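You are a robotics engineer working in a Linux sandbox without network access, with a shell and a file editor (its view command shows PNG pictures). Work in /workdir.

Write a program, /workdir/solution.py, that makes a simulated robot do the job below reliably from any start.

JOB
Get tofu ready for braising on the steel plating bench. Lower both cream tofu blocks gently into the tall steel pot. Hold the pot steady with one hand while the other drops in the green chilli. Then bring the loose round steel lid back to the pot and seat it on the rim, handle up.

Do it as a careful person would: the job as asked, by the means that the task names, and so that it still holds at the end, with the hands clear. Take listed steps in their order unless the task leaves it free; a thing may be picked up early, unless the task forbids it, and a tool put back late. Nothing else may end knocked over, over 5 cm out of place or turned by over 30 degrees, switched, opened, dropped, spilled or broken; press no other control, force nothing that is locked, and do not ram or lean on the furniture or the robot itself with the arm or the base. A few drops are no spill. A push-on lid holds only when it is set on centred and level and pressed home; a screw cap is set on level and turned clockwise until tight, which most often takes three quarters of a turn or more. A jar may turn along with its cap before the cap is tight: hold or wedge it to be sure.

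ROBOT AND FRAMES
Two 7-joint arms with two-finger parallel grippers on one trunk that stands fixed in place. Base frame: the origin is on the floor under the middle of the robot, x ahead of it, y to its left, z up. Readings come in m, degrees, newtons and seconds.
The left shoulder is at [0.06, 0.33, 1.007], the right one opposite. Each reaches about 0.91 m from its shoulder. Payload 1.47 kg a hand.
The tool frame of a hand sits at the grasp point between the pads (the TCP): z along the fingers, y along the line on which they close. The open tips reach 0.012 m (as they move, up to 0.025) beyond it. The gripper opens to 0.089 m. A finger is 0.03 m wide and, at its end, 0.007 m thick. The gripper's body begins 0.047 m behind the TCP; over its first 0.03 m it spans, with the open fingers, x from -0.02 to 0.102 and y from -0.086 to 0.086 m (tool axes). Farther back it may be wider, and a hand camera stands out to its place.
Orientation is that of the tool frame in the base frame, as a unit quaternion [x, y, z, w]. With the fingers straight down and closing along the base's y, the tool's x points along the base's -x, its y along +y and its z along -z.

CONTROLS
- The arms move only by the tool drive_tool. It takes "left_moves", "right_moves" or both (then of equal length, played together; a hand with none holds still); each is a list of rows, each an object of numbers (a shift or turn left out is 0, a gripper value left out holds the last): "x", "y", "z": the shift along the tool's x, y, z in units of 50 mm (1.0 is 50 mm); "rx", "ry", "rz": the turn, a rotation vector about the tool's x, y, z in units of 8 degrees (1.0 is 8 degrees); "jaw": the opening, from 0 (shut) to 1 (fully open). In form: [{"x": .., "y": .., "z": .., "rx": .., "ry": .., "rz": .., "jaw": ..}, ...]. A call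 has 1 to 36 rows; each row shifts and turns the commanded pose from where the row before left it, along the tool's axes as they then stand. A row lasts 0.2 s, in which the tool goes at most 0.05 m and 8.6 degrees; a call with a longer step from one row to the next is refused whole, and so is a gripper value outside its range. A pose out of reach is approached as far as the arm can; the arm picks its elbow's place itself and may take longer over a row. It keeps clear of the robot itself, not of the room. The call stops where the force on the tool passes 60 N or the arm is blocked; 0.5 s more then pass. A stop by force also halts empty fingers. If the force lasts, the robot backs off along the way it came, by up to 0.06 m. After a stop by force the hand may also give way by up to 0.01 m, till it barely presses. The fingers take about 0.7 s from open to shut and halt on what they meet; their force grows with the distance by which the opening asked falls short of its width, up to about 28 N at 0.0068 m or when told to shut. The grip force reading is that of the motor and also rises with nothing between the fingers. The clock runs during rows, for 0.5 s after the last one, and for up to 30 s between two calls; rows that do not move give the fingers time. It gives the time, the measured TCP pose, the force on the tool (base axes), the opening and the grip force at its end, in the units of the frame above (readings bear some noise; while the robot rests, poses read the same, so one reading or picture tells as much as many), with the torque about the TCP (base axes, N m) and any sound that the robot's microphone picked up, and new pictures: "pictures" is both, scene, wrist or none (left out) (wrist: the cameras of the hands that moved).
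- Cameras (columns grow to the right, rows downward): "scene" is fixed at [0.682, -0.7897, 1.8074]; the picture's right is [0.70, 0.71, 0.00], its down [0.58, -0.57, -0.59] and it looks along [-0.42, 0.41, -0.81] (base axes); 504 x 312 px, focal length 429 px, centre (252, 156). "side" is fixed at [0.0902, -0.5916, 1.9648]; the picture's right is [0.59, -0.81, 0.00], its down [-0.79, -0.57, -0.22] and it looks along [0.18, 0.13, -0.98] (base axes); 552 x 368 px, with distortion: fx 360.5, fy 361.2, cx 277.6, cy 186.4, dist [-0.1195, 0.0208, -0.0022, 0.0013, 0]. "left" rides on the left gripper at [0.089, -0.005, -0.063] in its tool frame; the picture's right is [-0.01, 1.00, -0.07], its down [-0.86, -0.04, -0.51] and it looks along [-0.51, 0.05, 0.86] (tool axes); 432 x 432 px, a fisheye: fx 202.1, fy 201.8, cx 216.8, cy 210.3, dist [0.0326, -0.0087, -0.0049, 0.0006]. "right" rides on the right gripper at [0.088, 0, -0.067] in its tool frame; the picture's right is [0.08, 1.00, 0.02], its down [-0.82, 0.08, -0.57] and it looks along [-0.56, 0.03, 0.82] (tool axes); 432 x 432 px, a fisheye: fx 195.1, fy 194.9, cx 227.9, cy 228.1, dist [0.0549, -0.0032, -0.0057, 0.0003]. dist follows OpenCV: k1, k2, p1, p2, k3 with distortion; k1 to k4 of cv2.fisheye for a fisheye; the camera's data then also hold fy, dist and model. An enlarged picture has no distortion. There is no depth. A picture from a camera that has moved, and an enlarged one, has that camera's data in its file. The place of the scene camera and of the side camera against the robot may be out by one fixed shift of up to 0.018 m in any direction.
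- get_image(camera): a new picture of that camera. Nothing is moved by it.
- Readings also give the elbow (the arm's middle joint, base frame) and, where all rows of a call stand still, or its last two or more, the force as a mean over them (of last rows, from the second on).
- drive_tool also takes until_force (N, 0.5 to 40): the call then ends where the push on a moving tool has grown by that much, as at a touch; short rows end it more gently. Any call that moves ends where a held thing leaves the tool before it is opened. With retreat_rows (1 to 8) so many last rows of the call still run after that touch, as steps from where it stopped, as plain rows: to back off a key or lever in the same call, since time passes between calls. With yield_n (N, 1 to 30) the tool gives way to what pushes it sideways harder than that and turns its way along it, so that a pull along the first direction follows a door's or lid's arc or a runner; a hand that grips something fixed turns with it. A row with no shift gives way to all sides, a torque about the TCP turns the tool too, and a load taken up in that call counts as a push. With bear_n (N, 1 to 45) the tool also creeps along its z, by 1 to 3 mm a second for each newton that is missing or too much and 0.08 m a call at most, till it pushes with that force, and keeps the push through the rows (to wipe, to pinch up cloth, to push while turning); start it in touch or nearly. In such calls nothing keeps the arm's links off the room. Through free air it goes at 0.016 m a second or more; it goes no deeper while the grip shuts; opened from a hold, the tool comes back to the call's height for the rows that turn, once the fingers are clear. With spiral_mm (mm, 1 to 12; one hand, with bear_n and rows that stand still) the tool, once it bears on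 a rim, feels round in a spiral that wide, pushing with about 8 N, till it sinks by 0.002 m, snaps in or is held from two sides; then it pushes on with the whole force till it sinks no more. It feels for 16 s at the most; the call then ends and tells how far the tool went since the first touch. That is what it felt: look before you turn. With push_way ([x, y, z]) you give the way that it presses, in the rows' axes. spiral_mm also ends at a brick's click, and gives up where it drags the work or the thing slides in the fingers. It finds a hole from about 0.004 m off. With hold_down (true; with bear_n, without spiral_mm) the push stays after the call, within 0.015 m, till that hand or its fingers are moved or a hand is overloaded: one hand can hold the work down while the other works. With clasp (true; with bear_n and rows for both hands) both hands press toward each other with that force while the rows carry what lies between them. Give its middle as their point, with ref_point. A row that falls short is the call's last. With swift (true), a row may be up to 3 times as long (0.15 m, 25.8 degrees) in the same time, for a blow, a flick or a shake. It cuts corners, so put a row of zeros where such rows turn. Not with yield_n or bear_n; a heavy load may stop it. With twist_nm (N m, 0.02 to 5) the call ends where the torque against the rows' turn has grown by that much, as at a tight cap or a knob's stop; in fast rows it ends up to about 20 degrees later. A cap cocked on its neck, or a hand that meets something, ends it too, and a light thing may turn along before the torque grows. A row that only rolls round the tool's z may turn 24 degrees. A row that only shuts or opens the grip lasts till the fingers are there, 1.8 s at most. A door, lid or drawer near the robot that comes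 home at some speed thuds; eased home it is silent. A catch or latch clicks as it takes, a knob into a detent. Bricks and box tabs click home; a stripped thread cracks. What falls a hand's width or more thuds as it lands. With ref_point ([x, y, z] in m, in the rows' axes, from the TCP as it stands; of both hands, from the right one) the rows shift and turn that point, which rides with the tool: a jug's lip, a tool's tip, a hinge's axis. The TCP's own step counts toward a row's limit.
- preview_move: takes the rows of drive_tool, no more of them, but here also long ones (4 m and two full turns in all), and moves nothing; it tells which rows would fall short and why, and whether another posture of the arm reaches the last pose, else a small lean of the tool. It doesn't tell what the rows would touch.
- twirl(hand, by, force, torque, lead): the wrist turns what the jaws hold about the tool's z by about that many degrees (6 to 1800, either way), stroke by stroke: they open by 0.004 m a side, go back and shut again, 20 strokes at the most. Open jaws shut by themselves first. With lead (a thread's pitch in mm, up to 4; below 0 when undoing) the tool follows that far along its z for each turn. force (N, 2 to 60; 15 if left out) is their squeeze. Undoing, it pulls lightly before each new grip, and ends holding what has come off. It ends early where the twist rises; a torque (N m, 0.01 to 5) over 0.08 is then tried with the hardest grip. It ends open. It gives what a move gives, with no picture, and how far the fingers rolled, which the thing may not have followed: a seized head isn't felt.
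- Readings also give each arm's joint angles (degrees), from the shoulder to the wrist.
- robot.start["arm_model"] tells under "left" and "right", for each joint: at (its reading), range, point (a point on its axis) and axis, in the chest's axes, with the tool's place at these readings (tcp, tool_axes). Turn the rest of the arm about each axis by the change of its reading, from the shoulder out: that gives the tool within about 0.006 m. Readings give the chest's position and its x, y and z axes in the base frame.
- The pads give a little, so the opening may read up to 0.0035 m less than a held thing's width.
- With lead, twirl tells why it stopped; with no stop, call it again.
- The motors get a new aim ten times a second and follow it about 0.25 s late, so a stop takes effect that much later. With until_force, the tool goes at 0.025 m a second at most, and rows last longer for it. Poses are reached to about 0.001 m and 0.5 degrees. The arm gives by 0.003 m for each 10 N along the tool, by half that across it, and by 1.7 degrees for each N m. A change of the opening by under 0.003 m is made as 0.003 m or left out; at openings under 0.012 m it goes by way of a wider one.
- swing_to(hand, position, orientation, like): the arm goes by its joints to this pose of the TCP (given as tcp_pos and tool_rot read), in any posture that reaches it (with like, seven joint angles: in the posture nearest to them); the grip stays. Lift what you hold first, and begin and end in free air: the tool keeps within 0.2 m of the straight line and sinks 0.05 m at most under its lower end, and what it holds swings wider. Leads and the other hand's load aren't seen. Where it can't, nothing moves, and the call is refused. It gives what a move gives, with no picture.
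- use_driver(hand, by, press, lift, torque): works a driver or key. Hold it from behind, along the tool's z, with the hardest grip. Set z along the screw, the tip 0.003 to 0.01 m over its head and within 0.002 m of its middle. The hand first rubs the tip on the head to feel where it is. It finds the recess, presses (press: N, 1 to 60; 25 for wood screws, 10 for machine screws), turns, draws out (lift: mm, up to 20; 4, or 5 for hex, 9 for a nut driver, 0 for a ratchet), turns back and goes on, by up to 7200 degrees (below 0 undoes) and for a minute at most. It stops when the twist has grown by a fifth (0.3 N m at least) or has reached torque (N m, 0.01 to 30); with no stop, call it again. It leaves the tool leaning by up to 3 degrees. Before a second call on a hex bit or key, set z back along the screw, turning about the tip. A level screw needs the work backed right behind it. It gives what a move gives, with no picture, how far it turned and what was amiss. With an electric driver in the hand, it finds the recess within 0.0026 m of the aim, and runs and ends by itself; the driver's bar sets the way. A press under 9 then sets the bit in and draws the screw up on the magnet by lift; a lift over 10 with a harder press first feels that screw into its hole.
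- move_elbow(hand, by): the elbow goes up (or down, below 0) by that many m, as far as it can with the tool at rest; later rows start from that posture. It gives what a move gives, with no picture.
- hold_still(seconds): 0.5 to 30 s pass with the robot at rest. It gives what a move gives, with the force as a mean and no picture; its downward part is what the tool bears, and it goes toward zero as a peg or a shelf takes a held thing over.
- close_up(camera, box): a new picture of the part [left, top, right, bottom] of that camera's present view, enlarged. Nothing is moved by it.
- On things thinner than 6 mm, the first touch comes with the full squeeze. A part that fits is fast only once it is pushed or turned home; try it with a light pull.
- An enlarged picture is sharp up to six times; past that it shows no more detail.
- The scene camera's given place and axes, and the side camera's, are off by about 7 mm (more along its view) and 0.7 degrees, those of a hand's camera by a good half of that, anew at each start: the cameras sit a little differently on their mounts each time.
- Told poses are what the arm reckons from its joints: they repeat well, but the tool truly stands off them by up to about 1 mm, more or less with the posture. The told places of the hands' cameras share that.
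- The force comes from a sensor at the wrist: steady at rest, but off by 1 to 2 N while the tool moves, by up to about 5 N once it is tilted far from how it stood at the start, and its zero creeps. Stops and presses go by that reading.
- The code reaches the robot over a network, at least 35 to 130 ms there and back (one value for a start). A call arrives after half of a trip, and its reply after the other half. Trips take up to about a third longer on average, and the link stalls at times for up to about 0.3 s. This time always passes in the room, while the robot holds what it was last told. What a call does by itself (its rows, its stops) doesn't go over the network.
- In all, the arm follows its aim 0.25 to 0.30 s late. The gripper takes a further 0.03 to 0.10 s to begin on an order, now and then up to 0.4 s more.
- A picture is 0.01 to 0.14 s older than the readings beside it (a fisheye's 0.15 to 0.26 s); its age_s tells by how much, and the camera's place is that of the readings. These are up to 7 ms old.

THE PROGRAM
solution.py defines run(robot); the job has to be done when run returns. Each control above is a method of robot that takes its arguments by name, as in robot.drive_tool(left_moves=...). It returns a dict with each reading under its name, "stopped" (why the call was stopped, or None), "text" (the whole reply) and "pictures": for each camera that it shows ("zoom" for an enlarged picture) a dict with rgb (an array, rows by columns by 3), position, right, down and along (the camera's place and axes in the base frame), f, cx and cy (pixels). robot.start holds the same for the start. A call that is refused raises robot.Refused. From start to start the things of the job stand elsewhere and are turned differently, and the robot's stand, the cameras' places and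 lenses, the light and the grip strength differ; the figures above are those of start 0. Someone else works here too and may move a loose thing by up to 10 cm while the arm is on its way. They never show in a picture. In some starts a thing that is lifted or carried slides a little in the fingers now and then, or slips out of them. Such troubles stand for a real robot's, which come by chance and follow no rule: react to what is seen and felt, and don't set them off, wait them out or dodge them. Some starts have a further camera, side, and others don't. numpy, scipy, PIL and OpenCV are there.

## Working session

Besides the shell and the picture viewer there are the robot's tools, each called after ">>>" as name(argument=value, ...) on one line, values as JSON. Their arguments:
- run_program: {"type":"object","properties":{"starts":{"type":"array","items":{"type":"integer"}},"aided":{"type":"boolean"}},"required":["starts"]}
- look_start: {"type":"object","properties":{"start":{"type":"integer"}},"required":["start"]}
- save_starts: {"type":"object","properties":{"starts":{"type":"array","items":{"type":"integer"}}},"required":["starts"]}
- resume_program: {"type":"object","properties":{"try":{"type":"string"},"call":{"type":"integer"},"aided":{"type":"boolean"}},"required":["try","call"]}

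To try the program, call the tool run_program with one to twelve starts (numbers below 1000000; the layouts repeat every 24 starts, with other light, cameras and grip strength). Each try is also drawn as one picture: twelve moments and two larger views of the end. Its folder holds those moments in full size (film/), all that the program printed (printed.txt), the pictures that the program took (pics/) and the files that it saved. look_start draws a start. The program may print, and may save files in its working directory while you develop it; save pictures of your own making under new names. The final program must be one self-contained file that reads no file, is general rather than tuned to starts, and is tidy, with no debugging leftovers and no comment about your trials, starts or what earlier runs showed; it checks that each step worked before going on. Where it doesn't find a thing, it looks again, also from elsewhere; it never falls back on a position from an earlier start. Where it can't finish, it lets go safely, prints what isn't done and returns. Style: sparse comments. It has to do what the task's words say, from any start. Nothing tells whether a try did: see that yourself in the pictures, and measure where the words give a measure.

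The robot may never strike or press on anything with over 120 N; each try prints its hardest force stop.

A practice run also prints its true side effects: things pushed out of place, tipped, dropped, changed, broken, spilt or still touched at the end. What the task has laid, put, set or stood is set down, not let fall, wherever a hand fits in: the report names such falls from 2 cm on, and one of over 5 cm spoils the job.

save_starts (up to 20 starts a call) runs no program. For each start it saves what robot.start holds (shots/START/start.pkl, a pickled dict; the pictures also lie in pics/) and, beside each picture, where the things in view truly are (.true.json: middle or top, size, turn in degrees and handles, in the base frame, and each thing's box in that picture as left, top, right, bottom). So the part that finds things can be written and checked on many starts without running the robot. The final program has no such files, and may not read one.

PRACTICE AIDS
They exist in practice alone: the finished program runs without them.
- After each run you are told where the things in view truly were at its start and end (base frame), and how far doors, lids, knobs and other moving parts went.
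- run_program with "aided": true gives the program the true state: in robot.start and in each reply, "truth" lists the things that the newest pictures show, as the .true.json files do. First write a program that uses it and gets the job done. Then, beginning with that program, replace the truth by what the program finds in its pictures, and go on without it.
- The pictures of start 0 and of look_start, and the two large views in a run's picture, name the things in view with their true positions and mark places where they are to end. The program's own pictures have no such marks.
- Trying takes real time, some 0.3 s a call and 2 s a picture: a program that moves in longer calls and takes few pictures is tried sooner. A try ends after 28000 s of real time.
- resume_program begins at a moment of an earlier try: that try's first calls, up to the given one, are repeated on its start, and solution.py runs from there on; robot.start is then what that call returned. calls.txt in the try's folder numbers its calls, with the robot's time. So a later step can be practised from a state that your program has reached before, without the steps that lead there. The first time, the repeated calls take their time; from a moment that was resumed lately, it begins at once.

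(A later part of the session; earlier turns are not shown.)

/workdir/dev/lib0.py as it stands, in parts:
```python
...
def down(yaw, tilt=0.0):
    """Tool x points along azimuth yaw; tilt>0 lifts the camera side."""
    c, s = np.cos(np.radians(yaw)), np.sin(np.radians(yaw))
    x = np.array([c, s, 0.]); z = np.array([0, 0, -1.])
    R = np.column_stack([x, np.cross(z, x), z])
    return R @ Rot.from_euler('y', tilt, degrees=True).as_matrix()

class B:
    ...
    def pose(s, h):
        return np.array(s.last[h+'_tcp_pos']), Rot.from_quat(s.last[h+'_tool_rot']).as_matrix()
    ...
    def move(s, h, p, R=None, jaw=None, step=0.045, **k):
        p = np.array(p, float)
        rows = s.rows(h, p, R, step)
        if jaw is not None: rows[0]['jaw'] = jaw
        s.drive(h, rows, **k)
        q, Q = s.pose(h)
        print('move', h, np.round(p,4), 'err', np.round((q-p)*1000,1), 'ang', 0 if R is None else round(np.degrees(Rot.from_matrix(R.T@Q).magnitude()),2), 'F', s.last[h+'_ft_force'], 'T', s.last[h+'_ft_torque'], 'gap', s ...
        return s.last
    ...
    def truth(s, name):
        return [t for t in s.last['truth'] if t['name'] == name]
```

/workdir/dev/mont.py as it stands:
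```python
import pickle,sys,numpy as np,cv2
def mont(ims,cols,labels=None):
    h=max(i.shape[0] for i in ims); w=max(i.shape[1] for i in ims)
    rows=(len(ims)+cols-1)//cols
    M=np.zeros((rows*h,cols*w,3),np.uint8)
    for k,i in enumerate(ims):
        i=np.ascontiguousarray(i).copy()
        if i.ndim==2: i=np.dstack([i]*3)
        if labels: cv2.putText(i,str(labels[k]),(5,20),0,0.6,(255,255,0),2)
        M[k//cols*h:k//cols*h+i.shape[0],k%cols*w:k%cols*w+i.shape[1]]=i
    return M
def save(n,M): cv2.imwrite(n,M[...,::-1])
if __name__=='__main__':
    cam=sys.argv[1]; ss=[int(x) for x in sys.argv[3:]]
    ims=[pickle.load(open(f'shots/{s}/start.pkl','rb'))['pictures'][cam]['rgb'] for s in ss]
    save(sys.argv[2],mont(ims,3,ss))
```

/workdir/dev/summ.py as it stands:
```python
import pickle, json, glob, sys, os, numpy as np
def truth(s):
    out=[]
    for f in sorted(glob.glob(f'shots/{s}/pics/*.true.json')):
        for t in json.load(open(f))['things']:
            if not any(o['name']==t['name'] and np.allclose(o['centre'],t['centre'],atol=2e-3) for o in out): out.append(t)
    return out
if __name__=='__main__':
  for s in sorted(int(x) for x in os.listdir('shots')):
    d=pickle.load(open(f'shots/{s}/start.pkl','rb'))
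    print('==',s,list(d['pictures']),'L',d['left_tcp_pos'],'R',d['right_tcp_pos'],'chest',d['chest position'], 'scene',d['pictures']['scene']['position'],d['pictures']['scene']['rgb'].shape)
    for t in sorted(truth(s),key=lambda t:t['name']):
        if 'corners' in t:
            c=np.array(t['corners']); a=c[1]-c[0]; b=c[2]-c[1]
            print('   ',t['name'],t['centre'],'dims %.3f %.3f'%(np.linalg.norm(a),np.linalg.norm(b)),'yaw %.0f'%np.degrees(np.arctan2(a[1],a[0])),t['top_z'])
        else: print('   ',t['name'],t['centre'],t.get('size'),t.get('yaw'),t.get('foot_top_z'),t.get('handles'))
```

```bash
cd /workdir; head -14 runs/004_start0/printed.txt | cut -c1-260; ls runs/004_start0/pics | grep png | tr '\n' ' '; cat > dev/show.py <<'E'
import sys,cv2,numpy as np
sys.path.insert(0,'dev')
from mont import mont,save
out=sys.argv[1]; cols=int(sys.argv[2]); size=int(sys.argv[3])
ims=[]
for f in sys.argv[4:]:
    i=cv2.imread(f)[...,::-1]; k=size/max(i.shape[:2]); ims.append(cv2.resize(i,None,fx=k,fy=k,interpolation=cv2.INTER_AREA if k<1 else cv2.INTER_CUBIC))
save(out,mont(ims,cols,[f.split('/')[-1][:-4] for f in sys.argv[4:]]))
E
cd runs/004_start0/pics; python3 - <<'E'
import glob,json,cv2
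for f in sorted(glob.glob('*zoom.png')): print(f,cv2.imread(f).shape, open(f[:-3]+'json').read())
E
cd /workdir; python3 dev/show.py v/a.png 3 500 runs/004_start0/pics/0[0-9][1-9]_right.png runs/004_start0/pics/*zoom.png  runs/003_start0/pics/002_zoom.png
```

```text
move right [ 0.524 -0.366  1.06 ] err [-0.1 -1.3 -0.1] ang 0.46 F [-0.2, -0.7, -0.1] T [0.06, -0.02, -0.02] gap 0.0649 0.1 t 2.2
move right [ 0.524 -0.366  0.894] err [0.8 0.1 0.2] ang 0.3 F [-0.1, 0.0, 0.3] T [0.02, -0.02, 0.0] gap 0.0649 0.0 t 4.4
move right [ 0.524 -0.366  0.856] err [0.3 1.2 0.5] ang 0.23 F [-0.3, 0.0, 0.1] T [0.03, -0.04, -0.01] gap 0.0649 0.0 t 6.1
jaw 0.052 gap 0.052 force 0.2 F [-0.2, -0.1, 0.1]
jaw 0.0455 gap 0.046 force 2.7 F [-0.2, -0.2, 2.3]
move right [ 0.524 -0.366  0.884] err [ 0.3  0.5 -0.6] ang 0.2 F [-0.6, -0.2, -0.7] T [0.05, -0.08, 0.0] gap 0.0455 2.0 t 10.9
move right [ 0.524 -0.366  1.059] err [ 0.7 -0.2  0.3] ang 0.28 F [0.1, -0.1, -0.8] T [0.07, -0.01, -0.01] gap 0.0455 1.8 t 12.3
move right [ 0.385 -0.459  1.059] err [-1.4  0.8  0.1] ang 0.23 F [-0.1, 0.2, -0.8] T [0.01, -0.01, -0.01] gap 0.0455 2.6 t 13.7
move right [ 0.385 -0.459  0.964] err [ 0.1 -1.1 -0.8] ang 0.41 F [-0.2, 0.0, -0.9] T [0.02, -0.02, -0.01] gap 0.0455 2.0 t 19.1
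[{'name': 'tofu block', 'centre': [0.386, -0.46, 0.939], 'corners': [[0.346, -0.451, 0.94], [0.391, -0.502, 0.939], [0.426, -0.47, 0.937], [0.381, -0.419, 0.939]], 'top_z': 0.954}, {'name': 'tofu block', 'centre': [0.623, -0.277, 0.834], 'corners': [[0.582, -0
jaw 0.052 gap 0.0515 force 0.0 F [-0.3, 0.1, 0.5]
['chest position: [0.0001, -0.0, 1.0068]', 'chest axes: [[1.0, 0.0, 0.0], [0.0, 1.0, 0.0], [0.0, 0.0, 1.0]]']
move right [ 0.385 -0.459  1.099] err [-1.3  0.3  0.3] ang 0.23 F [-0.6, -0.3, 0.0] T [0.05, -0.08, -0.01] gap 0.0515 0.1 t 21.6
[{'name': 'tofu block', 'centre': [0.387, -0.46, 0.84], 'corners': [[0.39, -0.502, 0.84], [0.427, -0.471, 0.839], [0.384, -0.419, 0.84], [0.347, -0.449, 0.84]], 'top_z': 0.854}, {'name': 'tofu block', 'centre': [0.623, -0.277, 0.834], 'corners': [[0.582, -0.26
000_left.png 000_right.png 000_scene.png 000_side.png 003_right.png 011_right.png 011_scene.png 012_right.png 012_scene.png 013_right.png 013_scene.png 016_right.png 024_right.png 024_scene.png 025_right.png 025_scene.png 026_right.png 026_scene.png 027_scene.png 028_zoom.png 029_scene.png 030_zoom.png 028_zoom.png (312, 504, 3) {"position": [0.682, -0.7897, 1.8074], "right": [0.7009, 0.7132, 0.0], "down": [0.576, -0.566, -0.5898], "along": [-0.4206, 0.4134, -0.8076], "f": 786.6, "cx": 99.7, "cy": 286.3, "age_s": 0.1}
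030_zoom.png (312, 504, 3) {"position": [0.682, -0.7897, 1.8074], "right": [0.7009, 0.7132, 0.0], "down": [0.576, -0.566, -0.5898], "along": [-0.4206, 0.4134, -0.8076], "f": 786.6, "cx": 99.7, "cy": 286.3, "age_s": 0.089}
```

View /workdir/v/a.png

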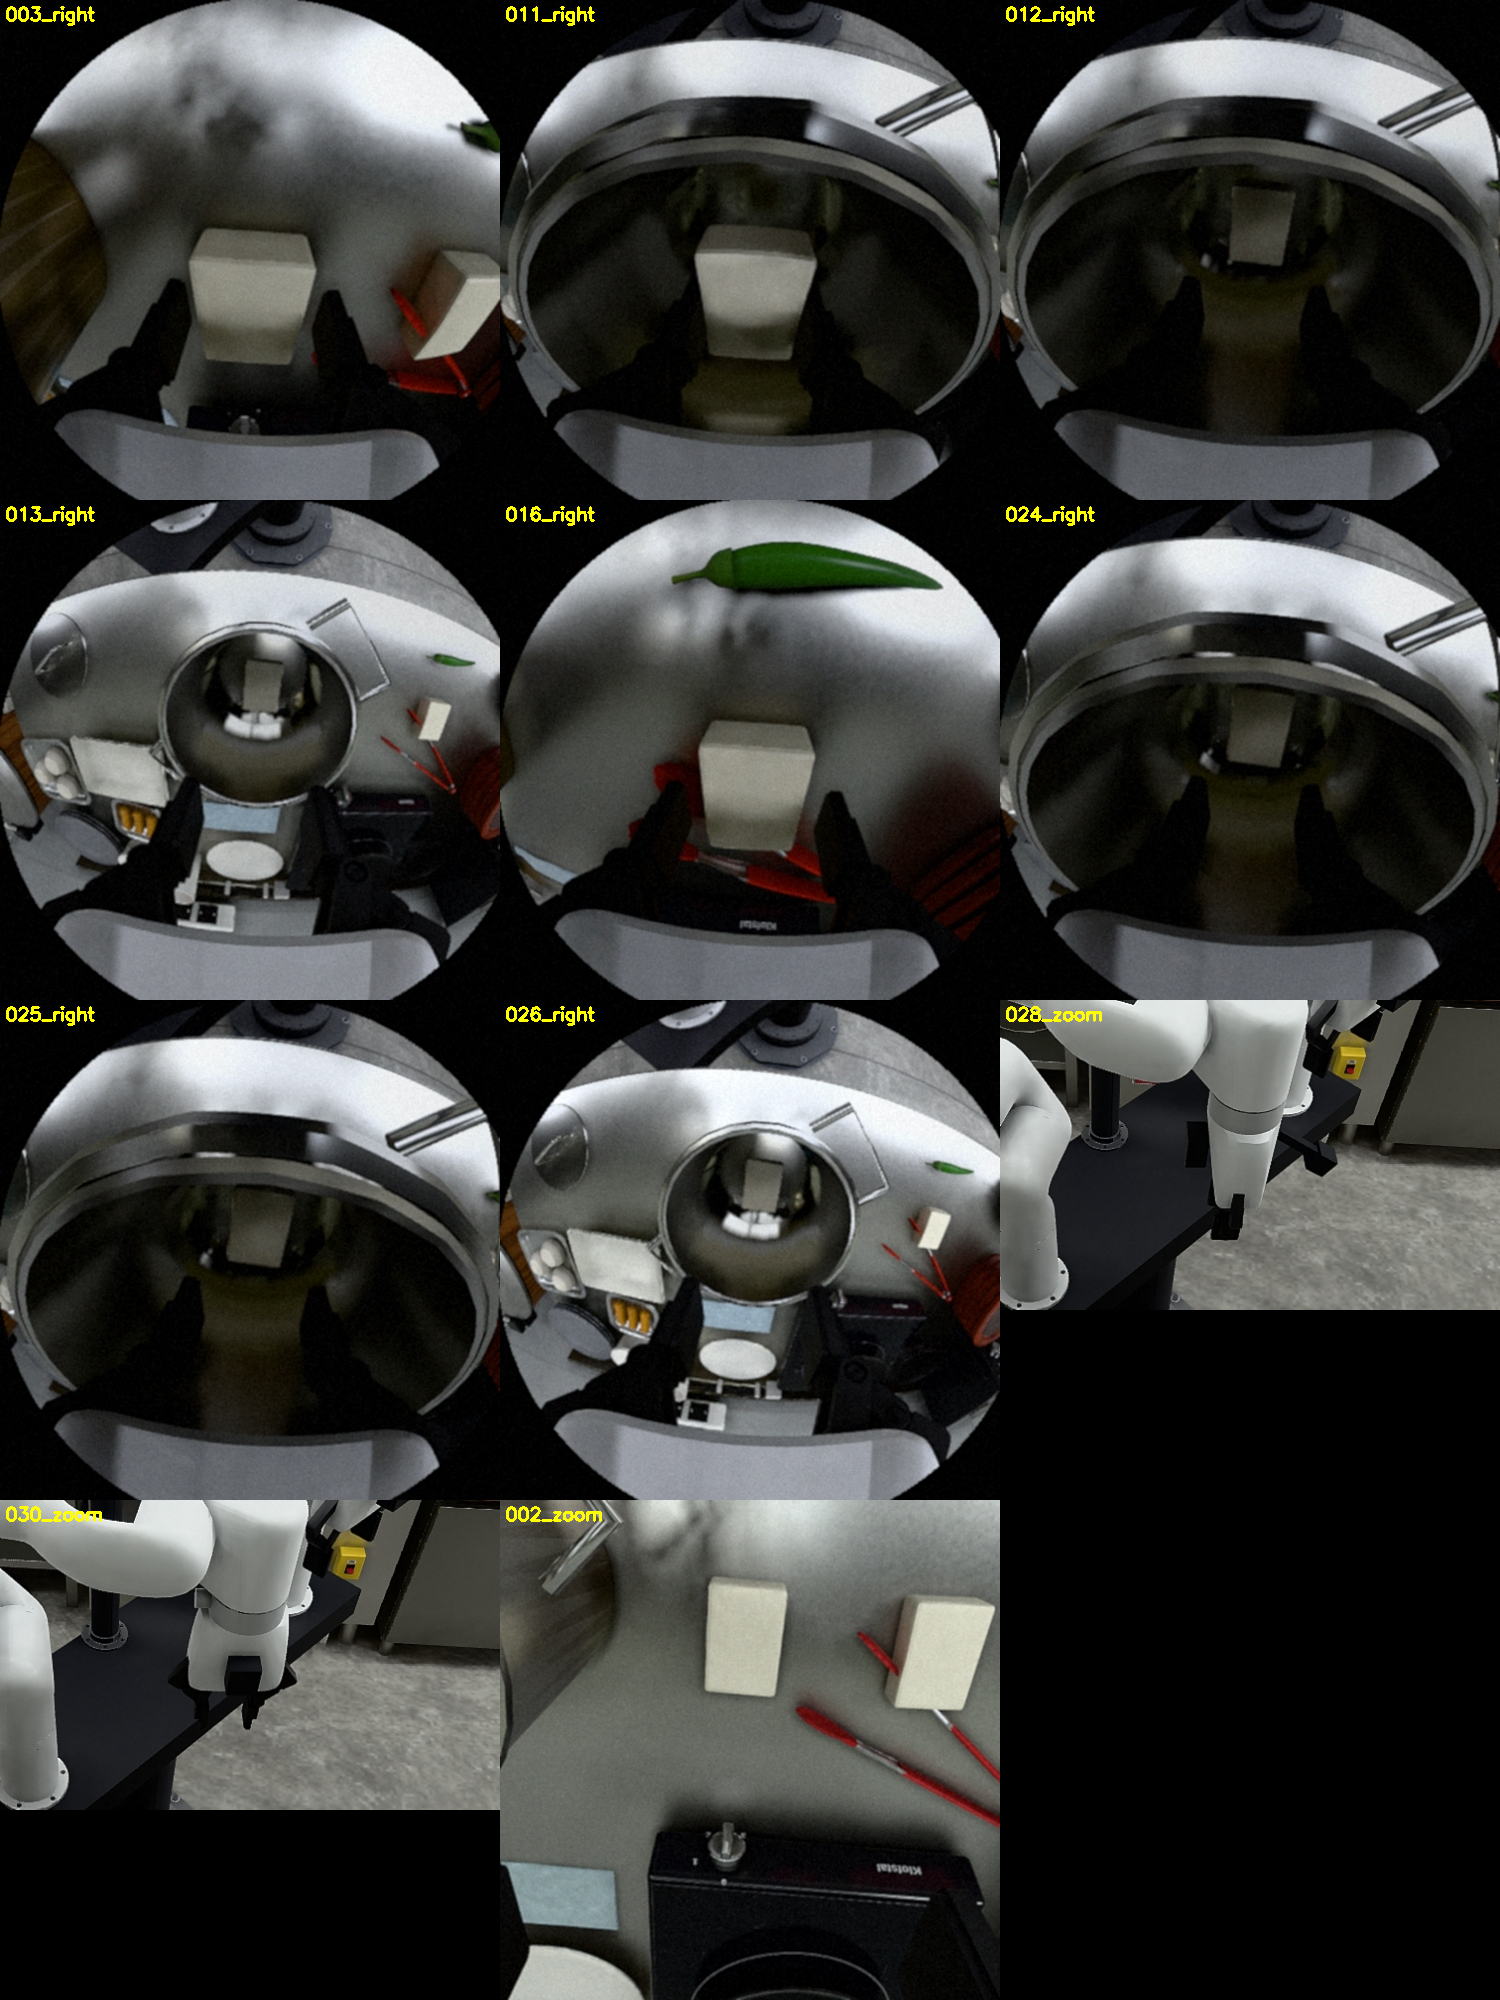

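```bash
cd /workdir
cat > dev/e3.py <<'E'
def run(robot):
    b = B(robot); h='right'
    pot = b.truth('soup pot')[0]; pc = np.array(pot['centre']); rim = pot['foot_top_z'][1]
    yaw = pot['yaw']+90
    u = np.array([np.cos(np.radians(yaw)), np.sin(np.radians(yaw)), 0])
    for tilt, off in [(0,0),(0,0.01),(0,0.015),(0,0.02),(0,0.025),(0,0.03),(10,0.007),(10,0.017),(10,0.022),(10,0.027),(20,0.014),(20,0.024),(20,0.032)]:
        R = down(yaw, tilt); p = np.array([pc[0], pc[1], rim])+off*u
        b.move(h, p+[0,0,0.04], R, jaw=0.035/0.089)
        b.move(h, p+[0,0,-0.02], R, step=0.02)
        b.move(h, p+[0,0,-0.13], R, step=0.004, until_force=1.5)
        q,_ = b.pose(h)
        print('RESULT', tilt, off, 'depth %.4f'%(rim-q[2]), 'off %.4f'%((q-pc)@u), b.last[h+'_ft_force'], b.last[h+'_ft_torque'])
        b.move(h, p+[0,0,0.04], R, step=0.02)
    r = robot.get_image(camera='scene'); print(r['truth'])
    # side view of the hand
    cam = robot.start['pictures']['scene']
    p = np.array([0.45,-0.5,1.15]); v = cam['position']-p; v/=np.linalg.norm(v)
    az = np.degrees(np.arctan2(v[1],v[0])); el = np.degrees(np.arcsin(v[2]))
    b.move(h, p, down(az+180))
    for k,R in enumerate([down(az+90), down(az+180)]):
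        b.move(h, p, R, pictures='scene'); robot.close_up(camera='scene', box=[150,0,400,160])
E
cat dev/lib0.py dev/e3.py > solution.py
```

```text
(no output)
```

>>> run_program(starts=[0], aided=true)

```text
start 0: the program ran to its end; ended at 119 s after 58 calls; force stops 0; side effects: none; picture: runs/005_start0/film.png
truly, at the start (base frame, m): tofu block middle [0.524, -0.366, 0.834]; soup pot middle [0.385, -0.459, 0.909], turned 83.0 degrees; tofu block middle [0.623, -0.277, 0.834]; chilli middle [0.562, -0.183, 0.829], turned -128.0 degrees; pot lid middle [0.065, -0.669, 0.839], turned -112.0 degrees
truly, at the end (base frame, m): tofu block middle [0.524, -0.366, 0.834]; soup pot middle [0.385, -0.459, 0.909], turned 83.0 degrees; tofu block middle [0.623, -0.277, 0.834]; chilli middle [0.562, -0.183, 0.829], turned -128.0 degrees; pot lid middle [0.065, -0.669, 0.839], turned -112.0 degrees; induction plate heat dial middle [0.636, -0.492, 0.855], turned to 210.0 degrees (shut 210.0, open 0.0); bench cloth middle [0.553, -0.716, 0.82], its own corners [[0.656, -0.681, 0.819], [0.655, -0.682, 0.821], [0.503, -0.809, 0.821], [0.505, -0.811, 0.819]], 53% lying open; takeaway tray middle [0.299, -0.758, 0.843], turned -143.0 degrees; takeaway tray middle [0.299, -0.758, 0.837], turned -143.0 degrees
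truly, parts that move: induction plate heat dial turns from 210 (shut) to 0 (open) degrees: 210 at the start, 210 to 210 on the way, 210 at the end
 'centre': [0.385, -0.459, 0.909], 'size': [0.246, 0.156, 0.18], 'yaw': 83.0, 'tilt': 0, 'foot_top_z': [0.819, 0.999], 'handles': [[0.37, -0.576, 0.964], [0.399, -0.341, 0.964]]}, {'name': 'tofu block', 'centre': [0.623, -0.277, 0.834], 'corners': [[0.582, -0.269, 0.834], [0.629, -0.318, 0.835], [0.663, -0.285, 0.833], [0.616, -0.235, 0.834]], 'top_z': 0.849}, {'name': 'chilli', 'centre': [0.562, -0.183, 0.829], 'size': [0.123, 0.018, 0.02], 'yaw': -128.0, 'tilt': 0, 'foot_top_z': [0.819, 0.839]}, {'name': 'pot lid', 'centre': [0.065, -0.669, 0.839], 'size': [0.164, 0.164, 0.04], 'yaw': -112.0, 'tilt': 0, 'foot_top_z': [0.819, 0.859], 'handles': [[0.065, -0.669, 0.854]]}, {'name': 'induction plate heat dial', 'centre': [0.636, -0.492, 0.855], 'handles': [[0.637, -0.493, 0.855]], 'moves': 'turns', 'axis': [-0.64, 0.73, 0.22], 'pivot': [0.643, -0.5, 0.853], 'now': 210.0, 'shut_open': [210.0, 0.0]}, {'name': 'takeaway tray', 'centre': [0.299, -0.758, 0.843], 'size': [0.2, 0.135, 0.036], 'yaw': -143.0, 'tilt': 0, 'foot_top_z': [0.825, 0.861]}, {'name': 'takeaway tray', 'centre': [0.299, -0.758, 0.837], 'size': [0.2, 0.135, 0.036], 'yaw': -143.0, 'tilt': 0, 'foot_top_z': [0.819, 0.855]}, {'name': 'bench cloth', 'centre': [0.553, -0.716, 0.82], 'corners': [[0.448, -0.749, 0.819], [0.505, -0.811, 0.819], [0.656, -0.681, 0.819], [0.6, -0.618, 0.82]], 'top_z': 0.827, 'own_corners': [[0.656, -0.681, 0.819], [0.655, -0.682, 0.821], [0.503, -0.809, 0.821], [0.505, -0.811, 0.819]], 'lies_open': 0.53}, {'name': 'rice bowl', 'centre': [0.351, -0.371, 0.63], 'size': [0.124, 0.118, 0.048], 'yaw': -14.0, 'tilt': 0, 'foot_top_z': [0.606, 0.654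]}, {'name': 'rice bowl', 'centre': [0.351, -0.371, 0.616], 'size': [0.124, 0.118, 0.048], 'yaw': -133.0, 'tilt': 0, 'foot_top_z': [0.592, 0.64]}, {'name': 'tongs', 'centre': [0.716, -0.328, 0.834], 'size': [0.269, 0.045, 0.03], 'yaw': -169.0, 'tilt': 0, 'foot_top_z': [0.819, 0.849], 'handles': [[0.744, -0.307, 0.834]]}, {'name': 'rice bowl', 'centre': [0.351, -0.372, 0.602], 'size': [0.124, 0.118, 0.048], 'yaw': -155.0, 'tilt': 0, 'foot_top_z': [0.578, 0.626]}]
move right [ 0.45 -0.5   1.15] err [ 1.2 -1.4 -0.2] ang 0.35 F [-0.6, -0.6, 0.0] T [0.08, -0.09, -0.01] gap 0.0347 0.1 t 112.5
move right [ 0.45 -0.5   1.15] err [-0.8  0.4 -0.2] ang 0.22 F [-0.3, -0.6, 0.1] T [0.09, -0.05, -0.01] gap 0.0347 0.1 t 115.5
move right [ 0.45 -0.5   1.15] err [ 0.1 -0.9  0.3] ang 0.28 F [-0.3, -0.5, 0.0] T [0.07, -0.04, -0.01] gap 0.0347 0.2 t 118.6
```

>>> save_starts(starts=[24,48,72,25,49,35,45,40,1000,1001])

```text
shots/24: start.pkl, pics/000_scene.true.json, pics/000_right.true.json, pics/000_left.true.json, pics/000_side.true.json
shots/48: start.pkl, pics/000_scene.true.json, pics/000_right.true.json, pics/000_left.true.json, pics/000_side.true.json
shots/72: start.pkl, pics/000_scene.true.json, pics/000_right.true.json, pics/000_left.true.json, pics/000_side.true.json
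shots/25: start.pkl, pics/000_scene.true.json, pics/000_right.true.json, pics/000_left.true.json, pics/000_side.true.json
shots/49: start.pkl, pics/000_scene.true.json, pics/000_right.true.json, pics/000_left.true.json, pics/000_side.true.json
shots/35: start.pkl, pics/000_scene.true.json, pics/000_right.true.json, pics/000_left.true.json, pics/000_side.true.json
shots/45: start.pkl, pics/000_scene.true.json, pics/000_right.true.json, pics/000_left.true.json, pics/000_side.true.json
shots/40: start.pkl, pics/000_scene.true.json, pics/000_right.true.json, pics/000_left.true.json, pics/000_side.true.json
shots/1000: start.pkl, pics/000_scene.true.json, pics/000_right.true.json, pics/000_left.true.json, pics/000_side.true.json
shots/1001: start.pkl, pics/000_scene.true.json, pics/000_right.true.json, pics/000_left.true.json, pics/000_side.true.json
```

```bash
cd /workdir; grep RESULT runs/005_start0/printed.txt; python3 dev/summ.py | awk '/^== (0|24|48|72|1|25|49|35|40|45|1000|1001) /{p=1;print;next} /^==/{p=0} p' | cut -c1-130; python3 dev/show.py v/a.png 2 700 runs/005_start0/pics/*zoom.png
```

```text
RESULT 0 0 depth 0.0760 off -0.0009 [-0.3, -0.2, 0.5] [0.05, -0.03, -0.01]
RESULT 0 0.01 depth 0.0954 off 0.0101 [-0.1, -0.1, 0.7] [0.04, -0.01, 0.0]
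RESULT 0 0.015 depth 0.0982 off 0.0146 [-0.3, -0.1, 0.5] [0.03, 0.0, 0.0]
RESULT 0 0.02 depth 0.0929 off 0.0197 [-0.2, 0.0, 0.4] [0.05, -0.03, -0.01]
RESULT 0 0.025 depth 0.0457 off 0.0247 [0.1, 0.4, 0.4] [-0.04, -0.03, 0.0]
RESULT 0 0.03 depth 0.0436 off 0.0304 [0.0, -0.2, 0.7] [0.04, 0.03, -0.01]
RESULT 10 0.007 depth 0.0858 off 0.0068 [0.3, -0.6, 0.7] [0.1, 0.09, -0.02]
RESULT 10 0.017 depth 0.0897 off 0.0165 [0.4, -0.1, 0.8] [0.03, 0.08, -0.01]
RESULT 10 0.022 depth 0.1029 off 0.0212 [0.5, 0.1, 0.1] [0.0, 0.08, 0.0]
RESULT 10 0.027 depth 0.1051 off 0.0266 [0.8, -0.2, 0.9] [0.05, 0.17, 0.01]
RESULT 20 0.014 depth 0.0710 off 0.0140 [0.9, 0.1, 0.0] [0.0, 0.12, 0.01]
RESULT 20 0.024 depth 0.0975 off 0.0239 [0.9, 0.0, 0.7] [0.0, 0.12, 0.01]
RESULT 20 0.032 depth 0.0990 off 0.0327 [0.8, 0.1, 0.7] [0.0, 0.12, 0.01]
== 0 ['scene', 'right', 'left', 'side'] L [0.3197, -0.0204, 1.1894] R [0.2665, -0.2874, 1.2578] chest [0.0001, -0.0, 1.0068] scene
    chilli [0.562, -0.183, 0.829] [0.123, 0.018, 0.02] -128.0 [0.819, 0.839] None
    pot lid [0.065, -0.669, 0.839] [0.164, 0.164, 0.04] -112.0 [0.819, 0.859] [[0.065, -0.669, 0.854]]
    soup pot [0.385, -0.459, 0.909] [0.246, 0.156, 0.18] 83.0 [0.819, 0.999] [[0.37, -0.576, 0.964], [0.4, -0.342, 0.964]]
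    tofu block [0.524, -0.366, 0.834] dims 0.068 0.048 yaw -49 0.848
    tofu block [0.623, -0.277, 0.834] dims 0.068 0.047 yaw -46 0.849
== 1 ['scene', 'right', 'left', 'side'] L [0.3154, -0.0578, 1.1832] R [0.2435, -0.3067, 1.2663] chest [-0.0001, -0.0, 1.007] scene
    chilli [0.536, -0.165, 0.822] [0.123, 0.018, 0.02] -124.0 [0.812, 0.832] None
    pot lid [0.159, -0.637, 0.832] [0.164, 0.164, 0.04] 115.0 [0.812, 0.852] [[0.159, -0.637, 0.847]]
    soup pot [0.403, -0.518, 0.902] [0.246, 0.156, 0.18] 144.0 [0.812, 0.992] [[0.499, -0.587, 0.957], [0.308, -0.449, 0.957]]
    tofu block [0.534, -0.345, 0.827] dims 0.068 0.047 yaw -45 0.842
    tofu block [0.629, -0.252, 0.827] dims 0.067 0.047 yaw -42 0.843
== 24 ['scene', 'right', 'left', 'side'] L [0.315, -0.0591, 1.1901] R [0.257, -0.2954, 1.3135] chest [0.0, -0.0001, 1.0069] scene 
    chilli [0.562, -0.183, 0.829] [0.123, 0.018, 0.02] -128.0 [0.819, 0.839] None
    pot lid [0.065, -0.669, 0.839] [0.164, 0.164, 0.04] -112.0 [0.819, 0.859] [[0.065, -0.669, 0.854]]
    soup pot [0.385, -0.459, 0.909] [0.246, 0.156, 0.18] 83.0 [0.819, 0.999] [[0.37, -0.576, 0.964], [0.4, -0.342, 0.964]]
    tofu block [0.524, -0.366, 0.834] dims 0.068 0.048 yaw -49 0.848
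    tofu block [0.623, -0.277, 0.834] dims 0.068 0.047 yaw -46 0.849
== 25 ['scene', 'right', 'left', 'side'] L [0.3171, -0.0457, 1.1831] R [0.2646, -0.2887, 1.2247] chest [-0.0, 0.0, 1.0069] scene [
    chilli [0.536, -0.165, 0.822] [0.123, 0.018, 0.02] -124.0 [0.812, 0.832] None
    pot lid [0.159, -0.637, 0.832] [0.164, 0.164, 0.04] 115.0 [0.812, 0.852] [[0.159, -0.637, 0.847]]
    soup pot [0.403, -0.518, 0.902] [0.246, 0.156, 0.18] 144.0 [0.812, 0.992] [[0.499, -0.587, 0.957], [0.308, -0.449, 0.957]]
    tofu block [0.534, -0.345, 0.827] dims 0.068 0.047 yaw -45 0.842
    tofu block [0.629, -0.252, 0.827] dims 0.067 0.047 yaw -42 0.843
== 35 ['scene', 'right', 'left', 'side'] L [0.2548, 0.2974, 1.279] R [0.3175, 0.038, 1.2149] chest [-0.0001, -0.0, 1.0071] scene [
    chilli [0.216, 0.6, 0.827] [0.123, 0.018, 0.02] -34.0 [0.817, 0.837] None
    pot lid [0.72, -0.048, 0.837] [0.164, 0.164, 0.04] -79.0 [0.817, 0.857] [[0.72, -0.048, 0.852]]
    soup pot [0.568, 0.412, 0.907] [0.246, 0.156, 0.18] 22.0 [0.817, 0.997] [[0.459, 0.368, 0.962], [0.677, 0.456, 0.962]]
    tofu block [0.403, 0.486, 0.832] dims 0.068 0.048 yaw 40 0.846
    tofu block [0.32, 0.586, 0.832] dims 0.068 0.047 yaw 43 0.846
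== 40 ['scene', 'right', 'left', 'side'] L [0.3181, 0.0379, 1.1827] R [0.2804, -0.2731, 1.2251] chest [-0.0001, -0.0, 1.007] scene
    chilli [0.707, -0.029, 0.821] [0.123, 0.018, 0.02] 128.0 [0.811, 0.831] None
    pot lid [0.272, -0.491, 0.832] [0.164, 0.164, 0.04] -42.0 [0.811, 0.852] [[0.272, -0.491, 0.846]]
    soup pot [0.538, -0.264, 0.901] [0.246, 0.156, 0.18] -167.0 [0.811, 0.991] [[0.653, -0.238, 0.956], [0.423, -0.29, 0.956]]
    tofu block [0.706, -0.182, 0.826] dims 0.069 0.047 yaw -44 0.841
    tofu block [0.797, -0.091, 0.827] dims 0.068 0.048 yaw -41 0.842
== 45 ['scene', 'right', 'left', 'side'] L [0.3194, -0.017, 1.1998] R [0.3528, -0.4128, 1.2526] chest [0.0, -0.0001, 1.0069] scene
    chilli [0.596, -0.58, 0.839] [0.123, 0.018, 0.02] 58.0 [0.829, 0.849] None
    pot lid [-0.066, -0.524, 0.849] [0.164, 0.164, 0.04] 176.0 [0.829, 0.869] [[-0.066, -0.524, 0.864]]
    soup pot [0.152, -0.574, 0.919] [0.246, 0.156, 0.18] 117.0 [0.829, 1.009] [[0.205, -0.68, 0.974], [0.099, -0.469, 0.974]]
    tofu block [0.348, -0.633, 0.844] dims 0.068 0.048 yaw -97 0.858
    tofu block [0.477, -0.648, 0.844] dims 0.068 0.048 yaw -93 0.858
== 48 ['scene', 'right', 'left', 'side'] L [0.3179, -0.0416, 1.2208] R [0.27, -0.3765, 1.2966] chest [0.0001, 0.0, 1.0068] scene [
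    chilli [0.562, -0.183, 0.829] [0.123, 0.018, 0.02] -128.0 [0.819, 0.839] None
    pot lid [0.065, -0.669, 0.839] [0.164, 0.164, 0.04] -112.0 [0.819, 0.859] [[0.065, -0.669, 0.854]]
    soup pot [0.385, -0.459, 0.909] [0.246, 0.156, 0.18] 83.0 [0.819, 0.999] [[0.37, -0.576, 0.964], [0.4, -0.342, 0.964]]
    tofu block [0.524, -0.366, 0.834] dims 0.068 0.048 yaw -49 0.848
    tofu block [0.623, -0.277, 0.834] dims 0.068 0.047 yaw -46 0.849
== 49 ['scene', 'right', 'left', 'side'] L [0.3185, -0.0366, 1.2084] R [0.2518, -0.2998, 1.2716] chest [0.0001, -0.0001, 1.0069] s
    chilli [0.536, -0.165, 0.822] [0.123, 0.018, 0.02] -124.0 [0.812, 0.832] None
    pot lid [0.159, -0.637, 0.832] [0.164, 0.164, 0.04] 115.0 [0.812, 0.852] [[0.159, -0.637, 0.847]]
    soup pot [0.403, -0.518, 0.902] [0.246, 0.156, 0.18] 144.0 [0.812, 0.992] [[0.499, -0.587, 0.957], [0.308, -0.449, 0.957]]
    tofu block [0.534, -0.345, 0.827] dims 0.068 0.047 yaw -45 0.842
    tofu block [0.629, -0.252, 0.827] dims 0.067 0.047 yaw -42 0.843
== 72 ['scene', 'right', 'left', 'side'] L [0.3189, -0.0369, 1.1901] R [0.2602, -0.292, 1.3131] chest [-0.0, 0.0, 1.0069] scene [ 
    chilli [0.562, -0.183, 0.829] [0.123, 0.018, 0.02] -128.0 [0.819, 0.839] None
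    pot lid [0.065, -0.669, 0.839] [0.164, 0.164, 0.04] -112.0 [0.819, 0.859] [[0.065, -0.669, 0.854]]
    soup pot [0.385, -0.459, 0.909] [0.246, 0.156, 0.18] 83.0 [0.819, 0.999] [[0.37, -0.576, 0.964], [0.4, -0.342, 0.964]]
    tofu block [0.524, -0.366, 0.834] dims 0.068 0.048 yaw -49 0.848
    tofu block [0.623, -0.277, 0.834] dims 0.068 0.047 yaw -46 0.849
== 1000 ['scene', 'right', 'left', 'side'] L [0.3914, 0.017, 1.278] R [0.2891, -0.2644, 1.2095] chest [0.0001, 0.0001, 1.0071] sce
    chilli [0.707, -0.029, 0.821] [0.123, 0.018, 0.02] 128.0 [0.811, 0.831] None
    pot lid [0.272, -0.491, 0.832] [0.164, 0.164, 0.04] -42.0 [0.811, 0.852] [[0.272, -0.491, 0.846]]
    soup pot [0.538, -0.264, 0.901] [0.246, 0.156, 0.18] -167.0 [0.811, 0.991] [[0.653, -0.238, 0.956], [0.423, -0.29, 0.956]]
    tofu block [0.706, -0.182, 0.826] dims 0.069 0.047 yaw -44 0.841
    tofu block [0.797, -0.091, 0.827] dims 0.068 0.048 yaw -41 0.842
== 1001 ['scene', 'right', 'left', 'side'] L [0.3202, -0.0106, 1.2351] R [0.2521, -0.388, 1.2529] chest [0.0001, 0.0, 1.0069] scen
    chilli [0.301, -0.364, 0.836] [0.123, 0.018, 0.02] 3.0 [0.826, 0.846] None
    pot lid [0.115, -0.644, 0.846] [0.164, 0.164, 0.04] 74.0 [0.826, 0.866] [[0.115, -0.644, 0.861]]
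    soup pot [0.424, -0.532, 0.916] [0.246, 0.156, 0.18] 113.0 [0.826, 1.006] [[0.47, -0.641, 0.971], [0.378, -0.423, 0.971]]
    tofu block [0.521, -0.342, 0.841] dims 0.068 0.047 yaw -46 0.855
    tofu block [0.615, -0.251, 0.841] dims 0.068 0.047 yaw -43 0.856
```

View /workdir/v/a.png

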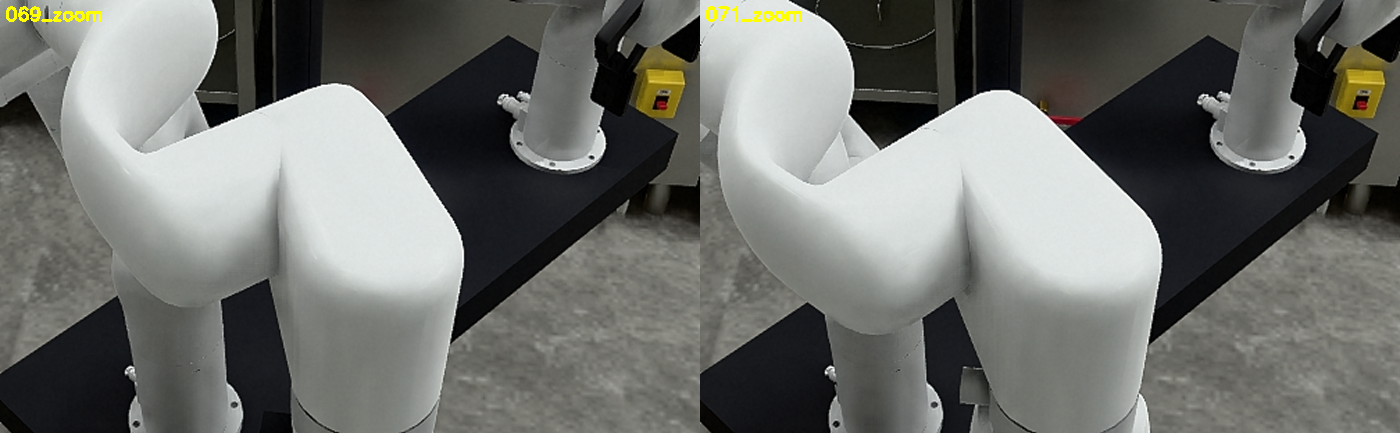

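```bash
cd /workdir
cat > dev/e4.py <<'E'
def zoom_at(robot, cam, p, half):
    c = robot.start['pictures'][cam]; d = p-c['position']
    u = c['f']*(d@c['right'])/(d@c['along'])+c['cx']; v = c['f']*(d@c['down'])/(d@c['along'])+c['cy']
    r = half*c['f']/(d@c['along'])
    return robot.close_up(camera=cam, box=[int(u-r*1.6), int(v-r), int(u+r*1.6), int(v+r)])
def run(robot):
    b = B(robot); h='right'
    cam = robot.start['pictures']['scene']
    p = np.array([0.52,-0.36,1.16]); v = cam['position']-p; v/=np.linalg.norm(v)
    z = np.cross([0,0,1.], v); z/=np.linalg.norm(z)
    if z[0]<0: z=-z
    print(robot.preview_move(right_moves=[{'z':3,'rz':10},{'x':-20}])['text'])
    for name,R,jaw in [('side',np.column_stack([np.cross(v,z),v,z]),0.035),('front',np.column_stack([v,np.cross(z,v),z]),0.035),('front2',np.column_stack([v,np.cross(z,v),z]),0.089)]:
        if name=='side' and R[2,0]<0: R=R@np.diag([-1,-1,1.])
        b.last = robot.swing_to(hand=h, position=list(map(float,p)), orientation=list(map(float,Rot.from_matrix(R).as_quat())))
        b.jaw(h, jaw); b.last = robot.hold_still(seconds=0.5)
        r = zoom_at(robot,'scene',p-0.08*z,0.13)
        pickle.dump((r['pictures']['zoom'], b.pose(h)), open(name+'.pkl','wb'))
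    b.last = robot.swing_to(hand=h, position=[0.45,-0.3,1.15], orientation=list(map(float,Rot.from_matrix(down(135)).as_quat())))
    T = robot.start['truth']; b.last['truth']=T
    pot = b.truth('soup pot')[0]; tofus = sorted(b.truth('tofu block'), key=lambda t: np.linalg.norm(np.array(t['centre'])-pot['centre']))
    pc = np.array(pot['centre']); rim = pot['foot_top_z'][1]; bench = pot['foot_top_z'][0]
    t = tofus[0]; c = np.array(t['corners']); a = c[1]-c[0]; e = c[2]-c[1]
    if np.linalg.norm(a) < np.linalg.norm(e): a, e = e, a
    yaw = np.degrees(np.arctan2(a[1], a[0]))
    if np.cos(np.radians(yaw+45)) < 0: yaw += 180
    ctr = np.array(t['centre']); u = down(yaw)[:,0]
    R = down(yaw, 50)
    g = ctr - 0.012*u + [0,0,0.004]           # pad point, 0.012 beyond the TCP
    tcp = g - 0.012*R[:,2]
    b.move(h, [tcp[0]-0.05*u[0], tcp[1]-0.05*u[1], 1.1], R, jaw=0.062/0.089)
    b.move(h, tcp-0.06*R[:,2], R, pictures='both')
    b.move(h, tcp, R, step=0.01, until_force=5, pictures='both')
    b.jaw(h, 0.051); b.jaw(h, 0.0445)
    b.move(h, tcp+[0,0,0.07], R, step=0.02, pictures='wrist')
    print(b.truth('tofu block'))
    R2 = down(yaw, -40)
    spot = ctr - 0.05*u; spot[2] = bench+0.034
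    rel = R.T@(ctr-tcp); tcp2 = spot - R2@rel
    b.move(h, tcp2+[0,0,0.04], R2, pictures='both')
    print(b.truth('tofu block'))
    b.move(h, tcp2+[0,0,-0.006], R2, step=0.002, until_force=1.5, pictures='wrist')
    b.jaw(h, 0.062)
    b.move(h, tcp2-0.05*R2[:,2]+[0,0,0.03], R2, step=0.02, pictures='both')
    print(b.truth('tofu block'))
    t = min(b.truth('tofu block'), key=lambda t: np.linalg.norm(t['centre']-spot)); ctr = np.array(t['centre'])
    R3 = down(yaw+90)
    top = bench+0.068
    b.move(h, [ctr[0],ctr[1],top+0.08], R3, jaw=0.045/0.089, pictures='both')
    b.move(h, [ctr[0],ctr[1],top-0.018+0.0237], R3, step=0.01, until_force=3, pictures='wrist')
    for gap in (0.034,0.031,0.028): b.jaw(h,gap)
    b.move(h, [ctr[0],ctr[1],top+0.03], R3, step=0.01)
    b.move(h, [ctr[0],ctr[1],rim+0.11], R3, pictures='both')
    print(b.truth('tofu block'))
    R4 = down(pot['yaw']-90); p = pc+0.015*R4[:,0]
    b.move(h, [p[0],p[1],rim+0.11], R4, pictures='wrist')
    b.move(h, [p[0],p[1],rim-0.02], R4, step=0.02)
    b.move(h, [p[0],p[1],rim-0.10], R4, step=0.003, until_force=1.5, pictures='both')
    print(b.truth('tofu block'), 'depth', rim-b.pose(h)[0][2])
    b.jaw(h,0.035)
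    b.move(h, [p[0],p[1],rim+0.11], R4, step=0.02, pictures='both')
    print(b.truth('tofu block'))
E
cat dev/lib0.py dev/e4.py > solution.py
```

```text
(no output)
```

>>> run_program(starts=[0], aided=true)

```text
start 0: the program ran to its end; ended at 76 s after 41 calls; force stops 0; side effects: none; picture: runs/007_start0/film.png
truly, at the start (base frame, m): tofu block middle [0.524, -0.366, 0.834]; soup pot middle [0.385, -0.459, 0.909], turned 83.0 degrees; tofu block middle [0.623, -0.277, 0.834]; chilli middle [0.562, -0.183, 0.829], turned -128.0 degrees; pot lid middle [0.065, -0.669, 0.839], turned -112.0 degrees
truly, at the end (base frame, m): tofu block middle [0.524, -0.366, 0.834]; soup pot middle [0.385, -0.459, 0.909], turned 83.0 degrees; tofu block middle [0.623, -0.277, 0.834]; chilli middle [0.562, -0.183, 0.829], turned -128.0 degrees; pot lid middle [0.065, -0.669, 0.839], turned -112.0 degrees; induction plate heat dial middle [0.636, -0.492, 0.855], turned to 210.0 degrees (shut 210.0, open 0.0); tongs middle [0.716, -0.328, 0.834], turned -169.0 degrees
truly, parts that move: induction plate heat dial turns from 210 (shut) to 0 (open) degrees: 210 at the start, 210 to 210 on the way, 210 at the end
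8, 0.835], [0.663, -0.285, 0.833], [0.616, -0.235, 0.834]], 'top_z': 0.849}]
move right [ 0.524 -0.366  0.967] err [-58.4  58.4 152.3] ang 168.8 F [-2.1, -0.2, -0.7] T [-0.04, -0.23, 0.18] gap 0.0455 0.0 t 59.2
move right [ 0.524  -0.366   0.8927] err [-58.4  58.4 226.6] ang 168.8 F [-2.0, -0.1, -0.7] T [-0.03, -0.22, 0.17] gap 0.0455 0.1 t 60.0
jaw 0.034 gap 0.0336 force 0.1 F [-2.1, -0.2, -0.5]
jaw 0.031 gap 0.0304 force 0.0 F [-2.0, -0.2, -0.6]
jaw 0.028 gap 0.0276 force 0.0 F [-2.0, -0.1, -0.6]
move right [ 0.524 -0.366  0.917] err [-58.4  58.4 202.3] ang 168.8 F [-2.1, -0.2, -0.6] T [-0.03, -0.22, 0.18] gap 0.0276 0.0 t 63.4
move right [ 0.524 -0.366  1.109] err [-58.4  58.4  10.3] ang 168.8 F [-2.0, -0.4, -0.7] T [-0.01, -0.21, 0.17] gap 0.0276 0.0 t 64.2
[{'name': 'tofu block', 'centre': [0.524, -0.366, 0.834], 'corners': [[0.484, -0.356, 0.834], [0.529, -0.407, 0.834], [0.565, -0.375, 0.833], [0.52, -0.324, 0.834]], 'top_z': 0.848}, {'name': 'tofu block', 'centre': [0.623, -0.277, 0.834], 'corners': [[0.582, -0.269, 0.834], [0.629, -0.318, 0.835], [0.663, -0.285, 0.833], [0.616, -0.235, 0.834]], 'top_z': 0.849}]
move right [ 0.3999 -0.4608  1.109 ] err [ 65.7 153.2  10.3] ang 123.44 F [-2.1, -0.2, -0.5] T [-0.01, -0.22, 0.18] gap 0.0276 0.2 t 65.1
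move right [ 0.3999 -0.4608  0.979 ] err [ 65.7 153.2 140.3] ang 123.44 F [-2.1, -0.1, -0.7] T [-0.04, -0.23, 0.18] gap 0.0276 0.0 t 65.9
move right [ 0.3999 -0.4608  0.899 ] err [ 65.7 153.2 220.3] ang 123.44 F [-2.1, 0.0, -0.7] T [-0.05, -0.22, 0.18] gap 0.0276 0.0 t 74.3
[{'name': 'tofu block', 'centre': [0.524, -0.366, 0.834], 'corners': [[0.484, -0.356, 0.834], [0.529, -0.407, 0.834], [0.565, -0.375, 0.833], [0.52, -0.324, 0.834]], 'top_z': 0.848}, {'name': 'tofu block', 'centre': [0.623, -0.277, 0.834], 'corners': [[0.582, -0.269, 0.834], [0.629, -0.318, 0.835], [0.663, -0.285, 0.833], [0.616, -0.235, 0.834]], 'top_z': 0.849}] depth -0.12029999999999996
jaw 0.035 gap 0.0345 force 0.1 F [-2.2, -0.2, -0.8]
move right [ 0.3999 -0.4608  1.109 ] err [ 65.7 153.2  10.3] ang 123.44 F [-2.1, -0.2, -0.6] T [-0.03, -0.22, 0.18] gap 0.0345 0.0 t 76.2
[{'name': 'tofu block', 'centre': [0.524, -0.366, 0.834], 'corners': [[0.484, -0.356, 0.834], [0.529, -0.407, 0.834], [0.565, -0.375, 0.833], [0.52, -0.324, 0.834]], 'top_z': 0.848}, {'name': 'tofu block', 'centre': [0.623, -0.277, 0.834], 'corners': [[0.582, -0.269, 0.834], [0.629, -0.318, 0.835], [0.663, -0.285, 0.833], [0.616, -0.235, 0.834]], 'top_z': 0.849}]
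```

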